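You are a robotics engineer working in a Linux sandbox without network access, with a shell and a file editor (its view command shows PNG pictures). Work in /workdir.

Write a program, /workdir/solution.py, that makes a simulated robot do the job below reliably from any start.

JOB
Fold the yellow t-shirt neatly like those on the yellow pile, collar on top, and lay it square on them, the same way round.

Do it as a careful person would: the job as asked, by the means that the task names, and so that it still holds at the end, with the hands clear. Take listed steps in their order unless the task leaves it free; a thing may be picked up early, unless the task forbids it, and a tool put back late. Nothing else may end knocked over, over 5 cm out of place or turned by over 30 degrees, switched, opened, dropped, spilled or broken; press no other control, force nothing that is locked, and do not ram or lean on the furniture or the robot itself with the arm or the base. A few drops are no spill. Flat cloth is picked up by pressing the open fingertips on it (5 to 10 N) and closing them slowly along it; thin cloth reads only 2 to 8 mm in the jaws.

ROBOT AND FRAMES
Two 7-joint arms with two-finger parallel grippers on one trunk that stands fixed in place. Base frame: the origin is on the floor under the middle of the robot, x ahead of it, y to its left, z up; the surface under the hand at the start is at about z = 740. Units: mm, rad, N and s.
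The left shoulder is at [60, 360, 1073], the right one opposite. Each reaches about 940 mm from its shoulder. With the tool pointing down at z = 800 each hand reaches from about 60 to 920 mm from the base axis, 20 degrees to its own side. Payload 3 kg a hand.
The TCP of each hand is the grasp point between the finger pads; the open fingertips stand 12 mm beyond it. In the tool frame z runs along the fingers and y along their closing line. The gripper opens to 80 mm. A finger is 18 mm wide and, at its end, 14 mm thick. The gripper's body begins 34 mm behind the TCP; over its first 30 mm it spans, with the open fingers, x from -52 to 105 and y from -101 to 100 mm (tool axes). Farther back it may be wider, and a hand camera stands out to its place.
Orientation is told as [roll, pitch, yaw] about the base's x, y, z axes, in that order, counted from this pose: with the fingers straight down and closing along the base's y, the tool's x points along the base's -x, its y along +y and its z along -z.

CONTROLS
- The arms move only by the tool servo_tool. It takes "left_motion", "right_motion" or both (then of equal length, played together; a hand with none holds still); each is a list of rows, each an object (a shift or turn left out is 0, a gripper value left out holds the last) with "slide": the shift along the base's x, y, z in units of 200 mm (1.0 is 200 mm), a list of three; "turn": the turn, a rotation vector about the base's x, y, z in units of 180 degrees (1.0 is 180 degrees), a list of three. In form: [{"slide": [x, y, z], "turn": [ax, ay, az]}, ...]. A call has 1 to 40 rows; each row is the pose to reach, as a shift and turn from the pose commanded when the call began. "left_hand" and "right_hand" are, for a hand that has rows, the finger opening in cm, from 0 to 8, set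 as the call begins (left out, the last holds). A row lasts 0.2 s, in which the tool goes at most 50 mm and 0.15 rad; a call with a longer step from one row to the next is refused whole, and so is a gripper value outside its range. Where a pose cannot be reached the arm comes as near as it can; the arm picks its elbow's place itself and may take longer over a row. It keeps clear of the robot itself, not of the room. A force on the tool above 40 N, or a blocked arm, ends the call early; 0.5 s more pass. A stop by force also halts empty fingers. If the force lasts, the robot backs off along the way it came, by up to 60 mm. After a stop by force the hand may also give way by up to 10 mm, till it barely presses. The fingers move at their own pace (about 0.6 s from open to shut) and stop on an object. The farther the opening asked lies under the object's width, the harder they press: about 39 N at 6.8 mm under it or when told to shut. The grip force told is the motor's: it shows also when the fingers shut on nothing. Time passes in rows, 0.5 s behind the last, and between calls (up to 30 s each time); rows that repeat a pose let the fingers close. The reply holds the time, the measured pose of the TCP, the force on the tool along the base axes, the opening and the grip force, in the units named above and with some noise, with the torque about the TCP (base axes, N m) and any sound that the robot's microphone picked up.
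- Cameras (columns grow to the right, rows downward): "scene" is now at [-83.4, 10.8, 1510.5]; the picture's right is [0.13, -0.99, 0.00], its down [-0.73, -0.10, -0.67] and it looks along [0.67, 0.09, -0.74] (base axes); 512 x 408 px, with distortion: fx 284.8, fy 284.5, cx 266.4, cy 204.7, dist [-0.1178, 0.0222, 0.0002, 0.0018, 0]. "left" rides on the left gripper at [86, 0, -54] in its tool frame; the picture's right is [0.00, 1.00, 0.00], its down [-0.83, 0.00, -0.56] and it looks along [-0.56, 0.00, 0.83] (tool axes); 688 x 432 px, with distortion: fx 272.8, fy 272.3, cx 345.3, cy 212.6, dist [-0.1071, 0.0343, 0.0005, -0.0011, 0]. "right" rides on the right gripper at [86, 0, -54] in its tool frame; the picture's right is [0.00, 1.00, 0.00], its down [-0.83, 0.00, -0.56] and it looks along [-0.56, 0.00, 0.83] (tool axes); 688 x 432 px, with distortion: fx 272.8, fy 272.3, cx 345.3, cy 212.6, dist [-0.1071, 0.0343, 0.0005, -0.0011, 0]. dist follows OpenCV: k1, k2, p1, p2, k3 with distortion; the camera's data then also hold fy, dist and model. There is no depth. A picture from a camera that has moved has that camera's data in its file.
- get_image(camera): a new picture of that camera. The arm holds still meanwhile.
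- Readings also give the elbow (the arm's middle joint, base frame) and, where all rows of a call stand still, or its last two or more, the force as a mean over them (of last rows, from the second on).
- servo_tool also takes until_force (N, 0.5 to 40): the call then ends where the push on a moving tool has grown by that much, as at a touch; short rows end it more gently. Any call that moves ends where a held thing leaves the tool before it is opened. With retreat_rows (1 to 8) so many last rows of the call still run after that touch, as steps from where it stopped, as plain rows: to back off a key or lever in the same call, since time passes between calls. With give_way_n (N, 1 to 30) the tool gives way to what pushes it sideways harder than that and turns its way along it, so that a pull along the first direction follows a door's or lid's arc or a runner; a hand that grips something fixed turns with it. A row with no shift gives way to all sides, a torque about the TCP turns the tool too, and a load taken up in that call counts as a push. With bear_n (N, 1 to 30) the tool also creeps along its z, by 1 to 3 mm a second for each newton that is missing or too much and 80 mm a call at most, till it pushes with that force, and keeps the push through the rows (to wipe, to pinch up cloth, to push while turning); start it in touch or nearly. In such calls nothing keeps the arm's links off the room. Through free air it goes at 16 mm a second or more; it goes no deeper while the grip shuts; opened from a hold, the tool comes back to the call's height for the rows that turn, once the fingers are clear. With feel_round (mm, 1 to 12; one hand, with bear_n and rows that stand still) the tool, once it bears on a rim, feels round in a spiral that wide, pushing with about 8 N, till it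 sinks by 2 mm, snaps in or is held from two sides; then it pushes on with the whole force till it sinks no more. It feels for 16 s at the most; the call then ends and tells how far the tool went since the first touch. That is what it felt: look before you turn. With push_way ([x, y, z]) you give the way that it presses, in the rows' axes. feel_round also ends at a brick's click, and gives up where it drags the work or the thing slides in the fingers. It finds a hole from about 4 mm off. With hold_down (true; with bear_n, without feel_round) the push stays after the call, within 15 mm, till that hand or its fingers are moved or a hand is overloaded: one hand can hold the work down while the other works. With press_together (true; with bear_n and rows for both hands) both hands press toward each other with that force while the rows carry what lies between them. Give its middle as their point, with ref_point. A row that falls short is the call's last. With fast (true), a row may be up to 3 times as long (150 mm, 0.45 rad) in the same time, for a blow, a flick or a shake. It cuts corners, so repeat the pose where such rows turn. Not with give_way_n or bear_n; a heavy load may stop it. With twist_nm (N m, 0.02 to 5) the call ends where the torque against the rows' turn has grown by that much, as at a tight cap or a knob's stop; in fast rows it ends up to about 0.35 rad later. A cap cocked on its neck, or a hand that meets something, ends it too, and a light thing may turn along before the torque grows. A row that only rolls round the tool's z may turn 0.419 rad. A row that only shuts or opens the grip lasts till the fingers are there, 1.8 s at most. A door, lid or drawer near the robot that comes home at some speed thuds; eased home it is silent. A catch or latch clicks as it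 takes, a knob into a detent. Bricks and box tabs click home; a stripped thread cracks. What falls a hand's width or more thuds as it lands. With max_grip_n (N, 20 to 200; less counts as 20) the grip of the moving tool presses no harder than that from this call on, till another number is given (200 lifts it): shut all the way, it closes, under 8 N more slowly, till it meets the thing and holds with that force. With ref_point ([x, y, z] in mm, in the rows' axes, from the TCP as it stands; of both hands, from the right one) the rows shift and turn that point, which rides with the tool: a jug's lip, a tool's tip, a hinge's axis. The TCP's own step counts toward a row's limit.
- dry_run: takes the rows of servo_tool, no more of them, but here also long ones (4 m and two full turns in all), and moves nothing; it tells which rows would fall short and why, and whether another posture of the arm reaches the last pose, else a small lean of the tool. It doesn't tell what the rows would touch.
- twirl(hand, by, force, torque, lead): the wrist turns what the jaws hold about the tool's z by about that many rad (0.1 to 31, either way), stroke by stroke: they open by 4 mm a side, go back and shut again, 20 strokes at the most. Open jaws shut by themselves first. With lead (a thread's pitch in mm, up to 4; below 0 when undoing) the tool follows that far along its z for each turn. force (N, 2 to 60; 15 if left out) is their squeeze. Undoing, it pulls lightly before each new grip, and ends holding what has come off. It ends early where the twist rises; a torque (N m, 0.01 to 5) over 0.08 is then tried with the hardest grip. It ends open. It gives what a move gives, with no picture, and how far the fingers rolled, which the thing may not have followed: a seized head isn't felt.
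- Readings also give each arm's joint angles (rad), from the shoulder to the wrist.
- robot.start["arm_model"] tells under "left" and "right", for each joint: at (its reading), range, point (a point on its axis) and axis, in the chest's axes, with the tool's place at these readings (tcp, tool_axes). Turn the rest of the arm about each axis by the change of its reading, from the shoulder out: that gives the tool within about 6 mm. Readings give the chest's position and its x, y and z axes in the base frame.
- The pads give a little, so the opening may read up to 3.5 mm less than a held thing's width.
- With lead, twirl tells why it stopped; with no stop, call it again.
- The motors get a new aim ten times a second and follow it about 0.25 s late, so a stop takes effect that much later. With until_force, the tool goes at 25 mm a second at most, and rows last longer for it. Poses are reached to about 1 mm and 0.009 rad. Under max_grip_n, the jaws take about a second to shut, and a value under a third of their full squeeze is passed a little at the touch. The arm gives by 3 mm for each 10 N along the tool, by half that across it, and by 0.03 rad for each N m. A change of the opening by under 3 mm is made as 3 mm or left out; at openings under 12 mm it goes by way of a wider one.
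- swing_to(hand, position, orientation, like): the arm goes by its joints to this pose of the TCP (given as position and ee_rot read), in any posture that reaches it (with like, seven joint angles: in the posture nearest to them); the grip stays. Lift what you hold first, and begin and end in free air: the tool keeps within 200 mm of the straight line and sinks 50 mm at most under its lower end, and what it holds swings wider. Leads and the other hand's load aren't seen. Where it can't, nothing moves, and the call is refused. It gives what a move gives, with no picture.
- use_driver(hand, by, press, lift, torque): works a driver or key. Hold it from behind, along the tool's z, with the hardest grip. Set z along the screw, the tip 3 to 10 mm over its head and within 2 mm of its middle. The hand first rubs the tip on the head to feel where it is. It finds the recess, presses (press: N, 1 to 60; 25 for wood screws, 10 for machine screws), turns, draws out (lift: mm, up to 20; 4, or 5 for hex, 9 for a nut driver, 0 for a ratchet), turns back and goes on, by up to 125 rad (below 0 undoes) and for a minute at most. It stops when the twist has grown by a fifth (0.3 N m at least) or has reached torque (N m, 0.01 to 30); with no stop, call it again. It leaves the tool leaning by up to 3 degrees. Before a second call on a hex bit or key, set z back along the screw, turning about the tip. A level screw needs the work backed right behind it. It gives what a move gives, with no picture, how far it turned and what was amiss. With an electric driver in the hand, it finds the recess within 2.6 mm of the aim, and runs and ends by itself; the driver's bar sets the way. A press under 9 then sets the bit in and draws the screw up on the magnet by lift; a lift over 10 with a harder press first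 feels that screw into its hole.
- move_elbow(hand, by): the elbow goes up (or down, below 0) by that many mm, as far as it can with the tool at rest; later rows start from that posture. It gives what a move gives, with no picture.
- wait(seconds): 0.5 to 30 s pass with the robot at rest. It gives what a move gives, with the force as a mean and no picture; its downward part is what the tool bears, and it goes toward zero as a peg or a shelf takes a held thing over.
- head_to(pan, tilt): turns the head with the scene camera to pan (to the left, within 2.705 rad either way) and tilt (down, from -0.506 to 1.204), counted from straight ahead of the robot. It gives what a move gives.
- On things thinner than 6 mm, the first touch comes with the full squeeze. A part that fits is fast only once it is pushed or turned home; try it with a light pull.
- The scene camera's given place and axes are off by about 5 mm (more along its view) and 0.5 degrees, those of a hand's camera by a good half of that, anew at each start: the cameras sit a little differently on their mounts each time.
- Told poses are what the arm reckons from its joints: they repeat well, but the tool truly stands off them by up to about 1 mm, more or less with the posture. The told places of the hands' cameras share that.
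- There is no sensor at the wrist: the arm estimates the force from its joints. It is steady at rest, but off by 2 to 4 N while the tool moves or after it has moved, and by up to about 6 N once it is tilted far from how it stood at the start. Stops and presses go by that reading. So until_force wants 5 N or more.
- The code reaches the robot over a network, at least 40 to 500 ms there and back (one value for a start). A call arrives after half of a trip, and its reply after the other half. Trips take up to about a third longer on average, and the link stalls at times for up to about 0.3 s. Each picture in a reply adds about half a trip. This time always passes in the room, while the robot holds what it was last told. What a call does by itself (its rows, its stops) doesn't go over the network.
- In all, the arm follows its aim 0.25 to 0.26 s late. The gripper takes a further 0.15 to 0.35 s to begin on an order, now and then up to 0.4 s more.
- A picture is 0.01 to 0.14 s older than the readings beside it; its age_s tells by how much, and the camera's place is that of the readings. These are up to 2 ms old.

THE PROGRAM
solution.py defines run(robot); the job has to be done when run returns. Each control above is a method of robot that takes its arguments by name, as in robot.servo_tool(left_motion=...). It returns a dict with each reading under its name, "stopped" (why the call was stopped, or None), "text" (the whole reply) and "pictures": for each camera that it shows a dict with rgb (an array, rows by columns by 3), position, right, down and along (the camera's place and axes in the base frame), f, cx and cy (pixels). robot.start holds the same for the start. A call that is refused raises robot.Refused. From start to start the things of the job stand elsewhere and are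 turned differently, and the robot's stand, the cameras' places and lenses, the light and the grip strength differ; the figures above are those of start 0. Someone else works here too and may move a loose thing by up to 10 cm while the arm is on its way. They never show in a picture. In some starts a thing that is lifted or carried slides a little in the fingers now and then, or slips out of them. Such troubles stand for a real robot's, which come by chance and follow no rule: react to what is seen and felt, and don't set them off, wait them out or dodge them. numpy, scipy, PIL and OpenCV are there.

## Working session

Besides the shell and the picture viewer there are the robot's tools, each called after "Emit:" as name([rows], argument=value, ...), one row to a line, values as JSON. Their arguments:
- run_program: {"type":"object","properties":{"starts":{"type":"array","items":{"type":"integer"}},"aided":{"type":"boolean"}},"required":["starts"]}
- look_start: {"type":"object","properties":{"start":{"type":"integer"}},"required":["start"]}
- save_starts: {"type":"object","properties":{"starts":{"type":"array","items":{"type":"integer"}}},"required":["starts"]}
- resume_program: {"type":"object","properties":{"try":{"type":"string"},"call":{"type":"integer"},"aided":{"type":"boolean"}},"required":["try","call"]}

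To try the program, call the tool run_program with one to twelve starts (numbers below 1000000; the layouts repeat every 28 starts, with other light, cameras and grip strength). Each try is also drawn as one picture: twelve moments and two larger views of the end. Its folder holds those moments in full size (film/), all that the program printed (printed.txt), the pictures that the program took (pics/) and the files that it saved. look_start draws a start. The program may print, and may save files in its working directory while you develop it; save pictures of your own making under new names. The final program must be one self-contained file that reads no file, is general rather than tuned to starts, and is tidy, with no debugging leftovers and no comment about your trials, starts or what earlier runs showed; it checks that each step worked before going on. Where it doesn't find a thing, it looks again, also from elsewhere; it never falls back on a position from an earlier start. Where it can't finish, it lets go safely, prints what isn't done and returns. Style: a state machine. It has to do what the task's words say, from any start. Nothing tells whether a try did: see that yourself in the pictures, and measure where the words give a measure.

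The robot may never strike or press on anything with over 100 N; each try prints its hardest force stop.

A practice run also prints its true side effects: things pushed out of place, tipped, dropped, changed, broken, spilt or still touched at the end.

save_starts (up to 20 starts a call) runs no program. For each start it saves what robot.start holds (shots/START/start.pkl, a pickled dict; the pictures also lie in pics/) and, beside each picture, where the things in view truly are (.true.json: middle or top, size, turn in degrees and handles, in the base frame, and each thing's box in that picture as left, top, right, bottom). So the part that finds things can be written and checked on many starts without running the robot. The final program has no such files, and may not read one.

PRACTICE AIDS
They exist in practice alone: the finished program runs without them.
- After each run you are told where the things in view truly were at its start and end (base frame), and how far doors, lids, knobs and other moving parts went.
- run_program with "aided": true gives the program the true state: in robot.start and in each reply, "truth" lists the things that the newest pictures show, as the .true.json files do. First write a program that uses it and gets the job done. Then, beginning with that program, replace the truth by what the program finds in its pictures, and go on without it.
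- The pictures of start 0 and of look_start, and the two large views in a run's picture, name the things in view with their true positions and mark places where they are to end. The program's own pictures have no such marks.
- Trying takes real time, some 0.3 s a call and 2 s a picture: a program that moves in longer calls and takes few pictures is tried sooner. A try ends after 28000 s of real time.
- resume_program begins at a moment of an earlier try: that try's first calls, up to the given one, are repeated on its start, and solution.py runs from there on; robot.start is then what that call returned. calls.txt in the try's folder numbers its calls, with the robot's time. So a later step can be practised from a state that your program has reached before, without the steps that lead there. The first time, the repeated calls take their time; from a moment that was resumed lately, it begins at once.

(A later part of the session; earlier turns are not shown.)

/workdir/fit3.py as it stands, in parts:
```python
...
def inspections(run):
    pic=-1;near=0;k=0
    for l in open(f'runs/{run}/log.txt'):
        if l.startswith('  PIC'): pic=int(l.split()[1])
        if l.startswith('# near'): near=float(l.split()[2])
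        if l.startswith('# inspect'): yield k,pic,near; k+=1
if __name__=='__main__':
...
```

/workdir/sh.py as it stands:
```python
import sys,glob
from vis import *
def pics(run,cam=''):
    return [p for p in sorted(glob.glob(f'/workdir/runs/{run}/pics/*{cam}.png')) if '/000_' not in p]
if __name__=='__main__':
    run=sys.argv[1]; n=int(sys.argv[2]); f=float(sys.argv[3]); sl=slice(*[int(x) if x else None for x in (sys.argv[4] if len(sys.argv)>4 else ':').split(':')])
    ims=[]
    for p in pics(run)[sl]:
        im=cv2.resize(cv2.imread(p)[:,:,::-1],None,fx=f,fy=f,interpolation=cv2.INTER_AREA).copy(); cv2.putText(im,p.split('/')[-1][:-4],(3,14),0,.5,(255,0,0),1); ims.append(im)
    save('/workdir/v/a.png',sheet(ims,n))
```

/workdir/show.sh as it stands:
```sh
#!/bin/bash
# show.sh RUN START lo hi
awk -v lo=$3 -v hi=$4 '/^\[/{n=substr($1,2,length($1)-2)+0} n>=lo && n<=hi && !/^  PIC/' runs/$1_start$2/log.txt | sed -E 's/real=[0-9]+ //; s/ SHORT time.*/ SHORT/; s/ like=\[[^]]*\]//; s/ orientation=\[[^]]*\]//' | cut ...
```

```bash
cd /workdir; for f in runs/017*/log.txt runs/015*/log.txt; do echo -n "${f:5:13}"; echo; grep -E "^# (inspect|STATE (take_hem|fold_side))" $f | awk '/inspect/{l=$0;next} l{print "   ",$3,l; l=""}' | sed -E 's/# inspect //; s/Spread\([^ ]* //; s/\. +/ /g; s/\.\]/]/g; s/  +/ /g' ; done | cut -c1-170
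```

```text
017_start140/
 take_hem 1300 up 0 a-172.2 ov0.89 top56 hem [-135 31] [145 9] cuff [-173 347] [213 320] area 119)
 fold_side 1553 up 0 a-100.8 ov0.96 top4 hem [-144 12] [144 12] cuff [-189 347] [177 331] area 136)
017_start143/
 take_hem 1270 up 0 a-178.8 ov0.85 top68 hem [-125 16] [129 16] cuff [-206 292] [229 303] area 116)
 fold_side 1552 up 0 a-99.1 ov0.98 top13 hem [-138 13] [134 9] cuff [-183 338] [161 331] area 127)
017_start146/
 take_hem 1439 up 0 a-174.9 ov0.92 top43 hem [-134 11] [132 37] cuff [-208 317] [230 309] area 130)
 fold_side 1541 up 0 a-99.0 ov0.97 top15 hem [-144 14] [134 24] cuff [-171 349] [190 323] area 128)
017_start148/
 take_hem 1282 up 0 a-175.4 ov0.88 top58 hem [-132 44] [141 18] cuff [-204 334] [226 314] area 120)
 fold_side 1530 up 0 a-95.8 ov0.94 top11 hem [-145 32] [146 12] cuff [-165 335] [169 340] area 128)
 take_hem 1595 up 0 a-178.7 ov0.95 top17 hem [-127 22] [147 10] cuff [-212 320] [223 316] area 137)
 fold_side 1579 up 0 a-99.2 ov0.97 top3 hem [-144 20] [149 8] cuff [-189 333] [171 345] area 134)
017_start150/
 take_hem 1574 up 0 a-177.9 ov0.96 top11 hem [-137 12] [146 12] cuff [-195 352] [222 311] area 134)
 fold_side 1578 up 0 a-100.5 ov0.97 top2 hem [-142 7] [146 6] cuff [-192 335] [178 348] area 135)
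017_start151/
 take_hem 1375 up 0 a-177.9 ov0.90 top53 hem [-136 13] [136 11] cuff [-209 316] [223 308] area 123)
 fold_side 1555 up 0 a-97.7 ov0.97 top8 hem [-140 9] [143 9] cuff [-178 347] [173 334] area 133)
017_start154/
 take_hem 1297 up 0 a-175.2 ov0.87 top61 hem [-143 15] [147 16] cuff [-225 315] [209 305] area 121)
 fold_side 1550 up 0 a-96.2 ov0.96 top2 hem [-146 9] [147 8] cuff [-171 340] [180 335] area 135)
017_start155/
 take_hem 1326 up 0 a179.7 ov0.89 top58 hem [-134 24] [142 23] cuff [-203 323] [183 317] area 118)
 fold_side 1507 up 0 a-100.1 ov0.96 top18 hem [-143 15] [145 16] cuff [-163 340] [179 311] area 125)
017_start160/
 take_hem 1224 up 0 a-173.2 ov0.87 top63 hem [-130 26] [146 7] cuff [-210 328] [217 304] area 119)
 fold_side 1543 up 0 a-96.1 ov0.95 top4 hem [-141 13] [150 -1] cuff [-176 351] [183 340] area 138)
017_start161/
 take_hem 1352 up 0 a-177.7 ov0.89 top32 hem [-134 63] [127 15] cuff [-151 366] [139 363] area 113)
 take_hem 1363 up 0 a-173.2 ov0.93 top43 hem [-137 14] [145 14] cuff [-172 354] [217 308] area 126)
 fold_side 1552 up 0 a-97.2 ov0.96 top3 hem [-124 10] [141 11] cuff [-181 343] [192 324] area 134)
 take_hem 1556 up 0 a-179.6 ov0.96 top2 hem [-138 27] [131 11] cuff [-231 302] [193 307] area 135)
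 fold_side 1541 up 0 a-100.6 ov0.95 top9 hem [-141 6] [155 9] cuff [-175 342] [184 328] area 137)
017_start163/
 take_hem 1337 up 0 a-175.7 ov0.89 top50 hem [-116 29] [140 15] cuff [-196 320] [208 315] area 121)
 fold_side 1591 up 0 a-98.8 ov0.97 top8 hem [-130 10] [137 9] cuff [-173 343] [208 314] area 133)
 take_hem 1618 up 0 a-177.6 ov0.97 top5 hem [-140 12] [141 2] cuff [-236 313] [226 315] area 139)
 fold_side 1577 up 0 a-97.4 ov0.97 top2 hem [-142 8] [146 3] cuff [-178 347] [179 342] area 136)
017_start166/
 take_hem 1253 up 0 a-180.0 ov0.83 top29 hem [-119 80] [137 51] cuff [-137 364] [211 349] area 110)
 fold_side 1507 up 0 a-96.2 ov0.93 top8 hem [-127 42] [139 11] cuff [-183 329] [166 348] area 122)
 take_hem 1523 up 0 a-176.7 ov0.95 top27 hem [-138 16] [145 14] cuff [-222 319] [217 314] area 136)
 fold_side 1535 up 0 a-100.2 ov0.95 top-1 hem [-141 1] [152 8] cuff [-181 338] [164 350] area 137)
015_start1/lo
 take_hem 1378 up 0 a-178.0 ov0.90 top47 hem [-135 23] [144 11] cuff [-215 320] [212 326] area 126)
 fold_side 1563 up 0 a-98.5 ov0.96 top3 hem [-140 2] [149 6] cuff [-201 345] [181 338] area 138)
015_start12/l
 take_hem 1211 up 0 a-176.8 ov0.77 top21 hem [-143 107] [141 67] cuff [-158 383] [184 370] area 104)
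 fold_side 1533 up 0 a-101.5 ov0.95 top2 hem [-144 8] [151 11] cuff [-176 342] [181 345] area 139)
015_start13/l
 take_hem 1480 up 0 a-177.8 ov0.94 top38 hem [-137 15] [127 18] cuff [-167 357] [211 309] area 127)
 fold_side 1535 up 0 a-99.3 ov0.96 top1 hem [-132 10] [133 1] cuff [-178 354] [161 349] area 132)
015_start16/l
 take_hem 1490 up 1 a175.5 ov0.95 top3 hem [-146 4] [135 11] cuff [-221 320] [205 319] area 142)
 take_hem 1498 up 1 a-94.6 ov0.95 top11 hem [-141 12] [127 17] cuff [-172 343] [182 361] area 129)
 fold_side 1571 up 0 a-92.6 ov0.97 top14 hem [-142 14] [146 14] cuff [-206 316] [181 331] area 129)
015_start18/l
 take_hem 1201 up 0 a-175.2 ov0.85 top71 hem [-128 21] [141 15] cuff [-219 312] [221 307] area 115)
 fold_side 1558 up 0 a-98.9 ov0.97 top11 hem [-143 10] [139 14] cuff [-184 334] [173 323] area 128)
015_start19/l
 take_hem 1494 up 1 a172.5 ov0.95 top9 hem [-122 38] [133 32] cuff [-222 305] [181 303] area 130)
 take_hem 1504 up 1 a-100.1 ov0.94 top17 hem [-142 32] [142 22] cuff [-165 332] [180 333] area 124)
 take_hem 1561 up 1 a-179.9 ov0.98 top4 hem [-140 14] [140 11] cuff [-226 307] [226 307] area 139)
 take_hem 1570 up 1 a-99.8 ov0.98 top4 hem [-152 4] [139 9] cuff [-173 338] [184 345] area 133)
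 fold_side 1511 up 0 a-97.3 ov0.92 top10 hem [-153 47] [142 30] cuff [-214 310] [176 337] area 125)
015_start2/lo
 take_hem 1347 up 0 a-179.2 ov0.89 top54 hem [-142 19] [144 13] cuff [-221 303] [224 314] area 122)
 fold_side 1557 up 0 a-97.0 ov0.96 top4 hem [-142 12] [146 3] cuff [-184 347] [169 334] area 136)
015_start22/l
 take_hem 1511 up 0 a-174.3 ov0.95 top22 hem [-130 19] [142 11] cuff [-172 283] [225 305] area 126)
 fold_side 1551 up 0 a-101.0 ov0.96 top2 hem [-151 7] [143 9] cuff [-182 338] [163 352] area 136)
015_start4/lo
 take_hem 1280 up 1 a-182.6 ov0.89 top50 hem [-144 21] [145 28] cuff [-223 318] [200 345] area 124)
 take_hem 1565 up 1 a-100.0 ov0.97 top9 hem [-149 3] [135 13] cuff [-177 336] [180 347] area 131)
 fold_side 1562 up 0 a-97.7 ov0.93 top10 hem [-148 36] [132 12] cuff [-224 301] [223 305] area 131)
015_start5/lo
 take_hem 1235 up 0 a-164.9 ov0.77 top17 hem [-130 108] [121 48] cuff [-139 342] [214 325] area 100)
 fold_side 1504 up 0 a-103.6 ov0.94 top22 hem [-150 -5] [140 34] cuff [-189 338] [195 322] area 126)
015_start7/lo
 take_hem 1050 up 0 a-9.8 ov0.74 top17 hem [-154 31] [219 108] cuff [-164 365] [121 393] area 106)
 take_hem 1446 up 0 a-1.1 ov0.96 top11 hem [-143 9] [154 22] cuff [-194 345] [180 346] area 135)
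 take_hem 1582 up 1 a-99.3 ov0.97 top5 hem [-154 11] [145 8] cuff [-203 322] [188 336] area 136)
 fold_side 1572 up 0 a-101.6 ov0.97 top4 hem [-150 4] [147 5] cuff [-198 331] [175 336] area 133)
015_start9/lo
```

```bash
cd /workdir; python seq.py 017 7 163:25-28,30-32 148:20-25,51 146:23-28,31 161:18-23,25
```

```text
(no output)
```

View /workdir/v/a.png

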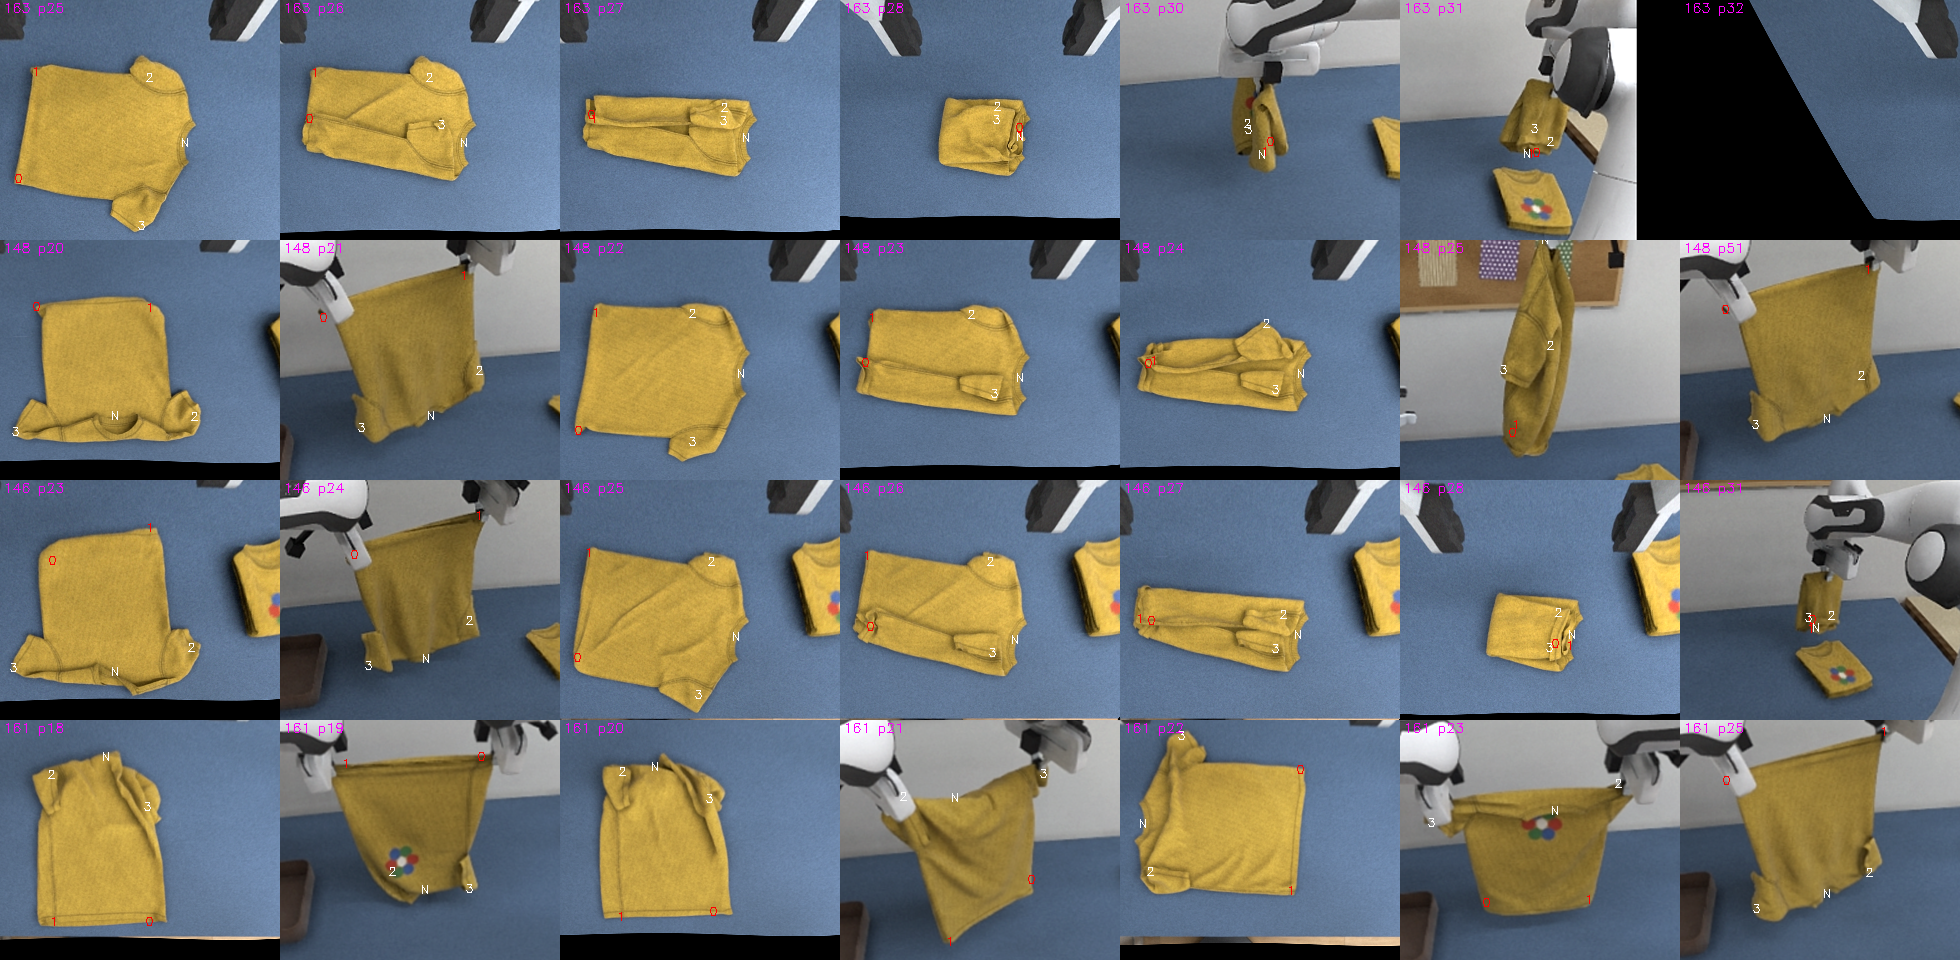

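```bash
cd /workdir; ./show.sh 017 163 247 268 260 | grep -v get_image | sed -E 's/ F\([^)]*\)//g'; ./show.sh 017 148 203 222 260 | grep -v get_image | sed -E 's/ F\([^)]*\)//g'; cat kin.py | head -60
```

```text
[247] t=541.0  right_hand=8.0 left_hand=8.0 L(469,345,1200) g80.1 R(560,-50,1142) g79.6 E (-11,335,1391) (198,-317,1366) Q -0.16,-0.48,0.16,2.22,0.07,1.40,-0.38 -0.06,0.23,0.65,1.62,-0.04,1.49,0.60
# inspect 1451 up 0 Spread(500,159 a-70.8 ov0.85 top10 hem [-80.  37.] [140.  11.] cuff [-234.  314.] [223. 316.] area 120)
# STATE take_shoulders
# holds [(62, True), (103, False)] line 90
[249] t=545.1   L(469,345,1200) g80.1 R(580,-449,1131) g79.6 E (-11,335,1391) (111,-362,1396) Q -0.16,-0.48,0.16,2.22,0.07,1.40,-0.38 -0.41,-0.10,0.23,2.03,0.03,1.21,-0.54
# pinch left [ 478. -220.] cost 3 yaw 19 pitch -2 end -88
[250] t=549.5  left_hand=3.8 L(479,-220,760) g37.9 R(580,-449,1131) g79.6 E (294,157,1176) (112,-362,1395) Q 0.60,1.02,0.45,1.43,-0.58,0.82,1.60 -0.41,-0.10,0.23,2.03,0.03,1.21,-0.54
[251] t=551.0  bear_n=8 L(479,-221,754) g38.1 R(580,-449,1131) g79.6 E (295,156,1172) (112,-362,1395) Q 0.60,1.03,0.45,1.42,-0.58,0.82,1.60 -0.41,-0.10,0.23,2.03,0.03,1.21,-0.54
[252] t=552.4  bear_n=8 left_hand=0.0 L(479,-221,754) g2.6 R(580,-449,1131) g79.6 E (295,156,1172) (112,-362,1395) Q 0.60,1.03,0.45,1.42,-0.58,0.82,1.60 -0.41,-0.10,0.23,2.03,0.03,1.21,-0.54
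[253] t=554.8   L(507,-18,806) g2.6 R(581,-448,1131) g79.6 E (292,292,1292) (112,-362,1395) Q 0.12,0.60,0.49,2.17,-0.89,0.29,0.95 -0.41,-0.10,0.23,2.03,0.03,1.21,-0.54
# pinch right [ 757. -133.] cost 3 yaw 199 pitch -2 end 92
[254] t=562.0  right_hand=3.8 L(507,-18,806) g2.6 R(757,-136,758) g38.4 E (292,292,1293) (377,-334,1149) Q 0.12,0.60,0.49,2.17,-0.89,0.29,0.95 -0.04,1.11,0.51,1.27,-0.57,0.94,-2.90
[255] t=563.5  bear_n=8 L(507,-18,806) g2.6 R(758,-135,754) g38.2 E (292,292,1293) (377,-334,1146) Q 0.12,0.60,0.49,2.17,-0.89,0.29,0.95 -0.04,1.12,0.51,1.26,-0.57,0.94,-2.90
[256] t=569.1  bear_n=8 right_hand=0.0 L(507,-18,806) g2.6 R(757,-134,755) g3.6 E (292,292,1293) (377,-333,1147) Q 0.12,0.60,0.49,2.17,-0.89,0.29,0.95 -0.04,1.12,0.50,1.26,-0.58,0.93,-2.89
[257] t=570.3 move_elbow hand=right by=15.280952650655719 L(507,-18,806) g2.6 R(757,-134,754) g3.6 E (292,292,1293) (371,-308,1158) Q 0.12,0.60,0.49,2.17,-0.89,0.29,0.95 0.08,1.06,0.32,1.28,-0.37,0.88,-2.98
[258] t=574.0   L(610,94,1165) g2.6 R(609,-174,1160) g3.2 E (161,396,1381) (111,-336,1395) Q -1.20,0.27,1.75,1.97,-0.37,0.90,-0.84 0.06,-0.09,0.25,2.01,0.04,0.97,-1.30
[259] t=576.8  until_force=6 L(610,130,1165) g2.6 R(609,-210,1161) g3.2 E (157,429,1377) (101,-341,1396) Q -1.34,0.36,1.86,2.01,-0.45,0.92,-0.84 0.04,-0.12,0.21,2.04,0.06,0.97,-1.38 STOP stopped in row 10 (right hand): the force on the to
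# span 268 -> 340
[261] t=579.2   L(786,112,1129) g2.6 R(786,-213,1130) g3.2 E (326,350,1262) (290,-329,1303) Q -0.22,0.79,0.95,1.09,-0.67,1.33,-0.94 0.07,0.54,0.19,1.20,-0.10,1.26,-1.35
[262] t=580.6 move_elbow hand=left by=21.681172463321175 L(786,112,1130) g2.6 R(786,-213,1130) g3.2 E (312,325,1278) (290,-329,1303) Q -0.05,0.67,0.61,1.10,-0.40,1.26,-1.04 0.07,0.54,0.19,1.20,-0.10,1.26,-1.35
[263] t=584.6   L(421,112,767) g2.6 R(419,-211,767) g3.2 E (243,262,1325) (232,-291,1342) Q 0.54,0.44,-0.13,2.56,-1.04,-0.10,-0.06 0.43,0.35,-0.10,2.77,-0.33,-0.12,-0.94
[264] t=587.5  left_hand=3.6 right_hand=3.6 L(420,111,877) g35.5 R(420,-212,877) g36.4 E (140,318,1387) (106,-330,1395) Q -0.27,0.04,0.84,2.74,-0.12,0.17,-0.85 0.12,-0.09,0.29,2.85,0.07,0.25,-1.26
# STATE inspect
[265] t=589.4 swing_to hand=left position=[420.2, 111.4, 876.8] L(420,112,877) g35.5 R(420,-212,877) g36.4 E (137,314,1387) (106,-330,1395) Q 0.05,0.03,0.54,2.74,-0.06,0.17,-0.89 0.12,-0.09,0.29,2.85,0.07,0.25,-1.26
[266] t=593.0  right_hand=8.0 left_hand=8.0 L(470,345,1200) g80.1 R(560,-50,1142) g79.9 E (-9,314,1389) (190,-307,1368) Q -0.31,-0.49,0.27,2.21,0.13,1.41,-0.44 0.14,0.20,0.43,1.62,0.01,1.48,0.57
# inspect 1618 up 0 Spread(775,-45 a-177.6 ov0.97 top5 hem [-140.   12.] [141.   2.] cuff [-236.  313.] [226. 315.] area 139)
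# STATE take_hem
# holds [(13, False)] line 170
# pinch left [767.  96.] cost 3 yaw -88 pitch -2 end -8
# pinch right [ 769. -185.] cost 10 yaw 92 pitch -2 end 172
[268] t=594.8 swing_to hand=left position=[470.1, 345.1, 1200.4] L(470,345,1201) g80.1 R(560,-50,1142) g79.9 E (-10,351,1392) (190,-307,1368) Q -0.05,-0.47,0.07,2.21,0.03,1.40,-0.34 0.14,0.20,0.43,1.62,0.01,1.48,0.57

[203] t=414.1   L(420,115,767) g3.2 R(420,-215,768) g3.2 E (227,245,1329) (230,-290,1343) Q 0.61,0.41,-0.02,2.67,-0.05,-0.16,-0.84 0.42,0.34,-0.07,2.78,-0.15,-0.12,-0.97
[204] t=416.9  left_hand=3.6 right_hand=3.6 L(419,115,877) g36.4 R(420,-216,878) g36.4 E (132,311,1388) (106,-337,1396) Q 0.55,0.02,0.05,2.75,-0.02,0.16,-0.88 0.29,-0.10,0.10,2.85,0.03,0.25,-1.12
# STATE inspect
[205] t=420.1  right_hand=8.0 left_hand=8.0 L(471,345,1200) g79.9 R(560,-50,1142) g79.9 E (-8,384,1391) (187,-299,1368) Q 0.19,-0.47,-0.13,2.21,-0.06,1.40,-0.26 0.30,0.20,0.25,1.61,0.04,1.49,0.55
# inspect 1455 up 0 Spread(496,150 a-71.7 ov0.90 top38 hem [-110.   40.] [137.  -1.] cuff [-211.  319.] [196. 318.] area 123)
# STATE take_shoulders
# holds [(68, True), (88, False)] line 90
[207] t=423.5   L(470,344,1200) g79.9 R(580,-450,1130) g79.9 E (-8,384,1391) (109,-372,1396) Q 0.19,-0.47,-0.13,2.21,-0.06,1.40,-0.26 -0.05,-0.10,-0.12,2.03,-0.01,1.20,-0.52
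# pinch left [ 462. -216.] cost 3 yaw 18 pitch -2 end -85
[208] t=427.9  left_hand=3.8 L(462,-215,759) g37.8 R(580,-450,1130) g79.9 E (263,137,1199) (109,-372,1396) Q 0.77,0.93,0.23,1.52,-0.33,0.72,1.48 -0.05,-0.10,-0.12,2.03,-0.01,1.20,-0.52
[209] t=429.3  bear_n=8 L(463,-216,754) g38.2 R(580,-450,1130) g79.9 E (263,135,1194) (109,-372,1396) Q 0.78,0.94,0.23,1.50,-0.33,0.73,1.48 -0.05,-0.10,-0.12,2.03,-0.01,1.20,-0.52
[210] t=430.7  bear_n=8 left_hand=0.0 L(463,-216,754) g2.9 R(580,-450,1130) g79.9 E (263,135,1195) (109,-372,1396) Q 0.77,0.94,0.23,1.51,-0.33,0.73,1.47 -0.05,-0.10,-0.12,2.03,-0.01,1.20,-0.52
[211] t=433.0   L(498,-26,804) g2.9 R(580,-450,1130) g79.9 E (265,252,1302) (109,-372,1396) Q 0.40,0.54,0.26,2.21,-0.58,0.18,0.80 -0.05,-0.10,-0.12,2.03,-0.01,1.20,-0.52
# pinch right [ 749. -146.] cost 3 yaw 198 pitch -2 end 95
[212] t=439.4  right_hand=3.8 L(498,-26,804) g2.9 R(749,-146,759) g38.2 E (266,252,1303) (366,-307,1174) Q 0.39,0.54,0.26,2.21,-0.58,0.18,0.80 0.10,1.01,0.26,1.35,-0.30,0.85,-3.01
[213] t=440.8  bear_n=8 L(498,-26,804) g2.9 R(749,-146,754) g38.2 E (266,252,1303) (367,-307,1171) Q 0.39,0.54,0.26,2.21,-0.58,0.18,0.80 0.10,1.02,0.26,1.35,-0.30,0.84,-3.01
[214] t=442.3  bear_n=8 right_hand=0.0 L(498,-26,804) g2.9 R(750,-145,754) g2.9 E (266,252,1303) (367,-308,1171) Q 0.39,0.54,0.26,2.21,-0.58,0.18,0.80 0.10,1.02,0.26,1.35,-0.30,0.83,-3.01
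[215] t=445.9   L(610,94,1165) g2.9 R(609,-175,1161) g2.9 E (119,321,1392) (111,-337,1395) Q -0.21,-0.05,0.65,1.99,0.04,0.85,-1.06 0.09,-0.09,0.23,2.00,0.04,0.98,-1.35
[216] t=448.8  until_force=6 L(610,136,1165) g2.9 R(609,-217,1161) g2.9 E (102,323,1395) (101,-343,1397) Q -0.23,-0.11,0.59,2.04,0.12,0.84,-1.18 0.06,-0.12,0.18,2.04,0.06,0.98,-1.44 STOP stopped in row 11 (left hand): the force on the tool 
# span 269 -> 353
[218] t=450.9   L(786,118,1130) g2.9 R(785,-218,1130) g2.9 E (308,321,1282) (287,-328,1305) Q -0.01,0.65,0.52,1.11,-0.34,1.25,-1.03 0.08,0.53,0.16,1.22,-0.08,1.26,-1.42
[219] t=454.9   L(420,117,768) g2.9 R(420,-218,767) g2.9 E (236,255,1327) (233,-296,1343) Q 0.61,0.43,-0.18,2.60,-0.85,-0.14,-0.17 0.39,0.35,-0.08,2.78,-0.28,-0.12,-1.04
[220] t=457.5  left_hand=3.6 right_hand=3.6 L(419,117,877) g35.6 R(419,-218,878) g36.0 E (134,316,1388) (103,-331,1395) Q -0.16,0.02,0.74,2.75,-0.07,0.17,-0.84 0.10,-0.10,0.31,2.85,0.11,0.25,-1.34
# STATE inspect
[221] t=460.9  right_hand=8.0 left_hand=8.0 L(471,346,1200) g79.9 R(560,-49,1142) g79.9 E (-6,297,1387) (193,-308,1367) Q -0.43,-0.51,0.37,2.21,0.18,1.42,-0.48 0.12,0.21,0.46,1.62,0.00,1.49,0.56
# inspect 1595 up 0 Spread(762,-50 a-178.7 ov0.95 top17 hem [-127.   22.] [147.  10.] cuff [-212.  320.] [223. 316.] area 137)
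# STATE take_hem
# holds [(10, False)] line 170
# pinch left [748.  96.] cost 3 yaw -89 pitch -2 end -7
# pinch right [ 742. -177.] cost 6 yaw 91 pitch -2 end 173

import numpy as np, pickle
from scipy.spatial.transform import Rotation as Rot
from scipy.optimize import least_squares
D=pickle.load(open('/workdir/shots/0/start.pkl','rb'))
DOWN=np.diag([-1.,1.,-1.])
def rod(a,t):
    K=np.array([[0,-a[2],a[1]],[a[2],0,-a[0]],[-a[1],a[0],0]]); return np.eye(3)+np.sin(t)*K+(1-np.cos(t))*K@K
class Arm:
    def __init__(s,h):
        m=D['arm_model'][h]; s.at=np.array(m['at']); s.rng=np.array(m['range'])
        s.pt=np.array(m['point'])+[0,0,1073.]; s.ax=np.array(m['axis']); s.ax/=np.linalg.norm(s.ax,axis=1)[:,None]
        s.tcp=np.array(m['tcp'])+[0,0,1073.]; s.T=np.array(m['tool_axes']).T
    def fk(s,q):
        R=np.eye(3); t=np.zeros(3); P=[];A=[]
        for i in range(7):
            P.append(R@s.pt[i]+t); A.append(R@s.ax[i])
            r=rod(s.ax[i],q[i]-s.at[i]); t=t+R@(s.pt[i]-r@s.pt[i]); R=R@r
        p=R@s.tcp+t; P=np.array(P);A=np.array(A)
        J=np.vstack([np.cross(A,p-P).T,A.T*200])
        return p,R@s.T,P,J
    def ik(s,p,R,q,it=60):
        q=np.array(q,float)
        for _ in range(it):
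            pp,RR,P,J=s.fk(q)
            e=np.r_[p-pp,200*Rot.from_matrix(R@RR.T).as_rotvec()]
            if np.linalg.norm(e)<.3: break
            free=np.ones(7,bool)
            for k in range(3):
                Jf=J*free; dq=Jf.T@np.linalg.solve(Jf@Jf.T+100*np.eye(6),e)
                hit=((q+dq<s.rng[:,0])|(q+dq>s.rng[:,1]))&free
                if not hit.any(): break
                free&=~hit
            dq*=min(1,.3/np.abs(dq).max())
            q=np.clip(q+dq,s.rng[:,0],s.rng[:,1])
        return q,np.linalg.norm(e)
    def track(s,way,q=None,verbose=True):
        q=s.at.copy() if q is None else q
        out=[]
        for p,rot in way:
            p0,R0,_,_=s.fk(q); R=rot.as_matrix()@DOWN; p=np.array(p,float)
            rv=Rot.from_matrix(R@R0.T).as_rotvec(); n=int(max(np.linalg.norm(p-p0)/40,np.linalg.norm(rv)/.14))+1; worst=0
            for i in range(1,n+1):
                q,e=s.ik(p0+(p-p0)*i/n,Rot.from_rotvec(rv*i/n).as_matrix()@R0,q); worst=max(worst,e)
            P=s.fk(q)[2]
            if verbose: print(p,'err %.1f worst %.1f'%(e,worst),'q',q.round(2),'margin %.2f'%np.minimum(q-s.rng[:,0],s.rng[:,1]-q).min(),'elbow',P[3].round(),'wrist',P[5].round())
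            out.append((e,worst,q))
        return out
```

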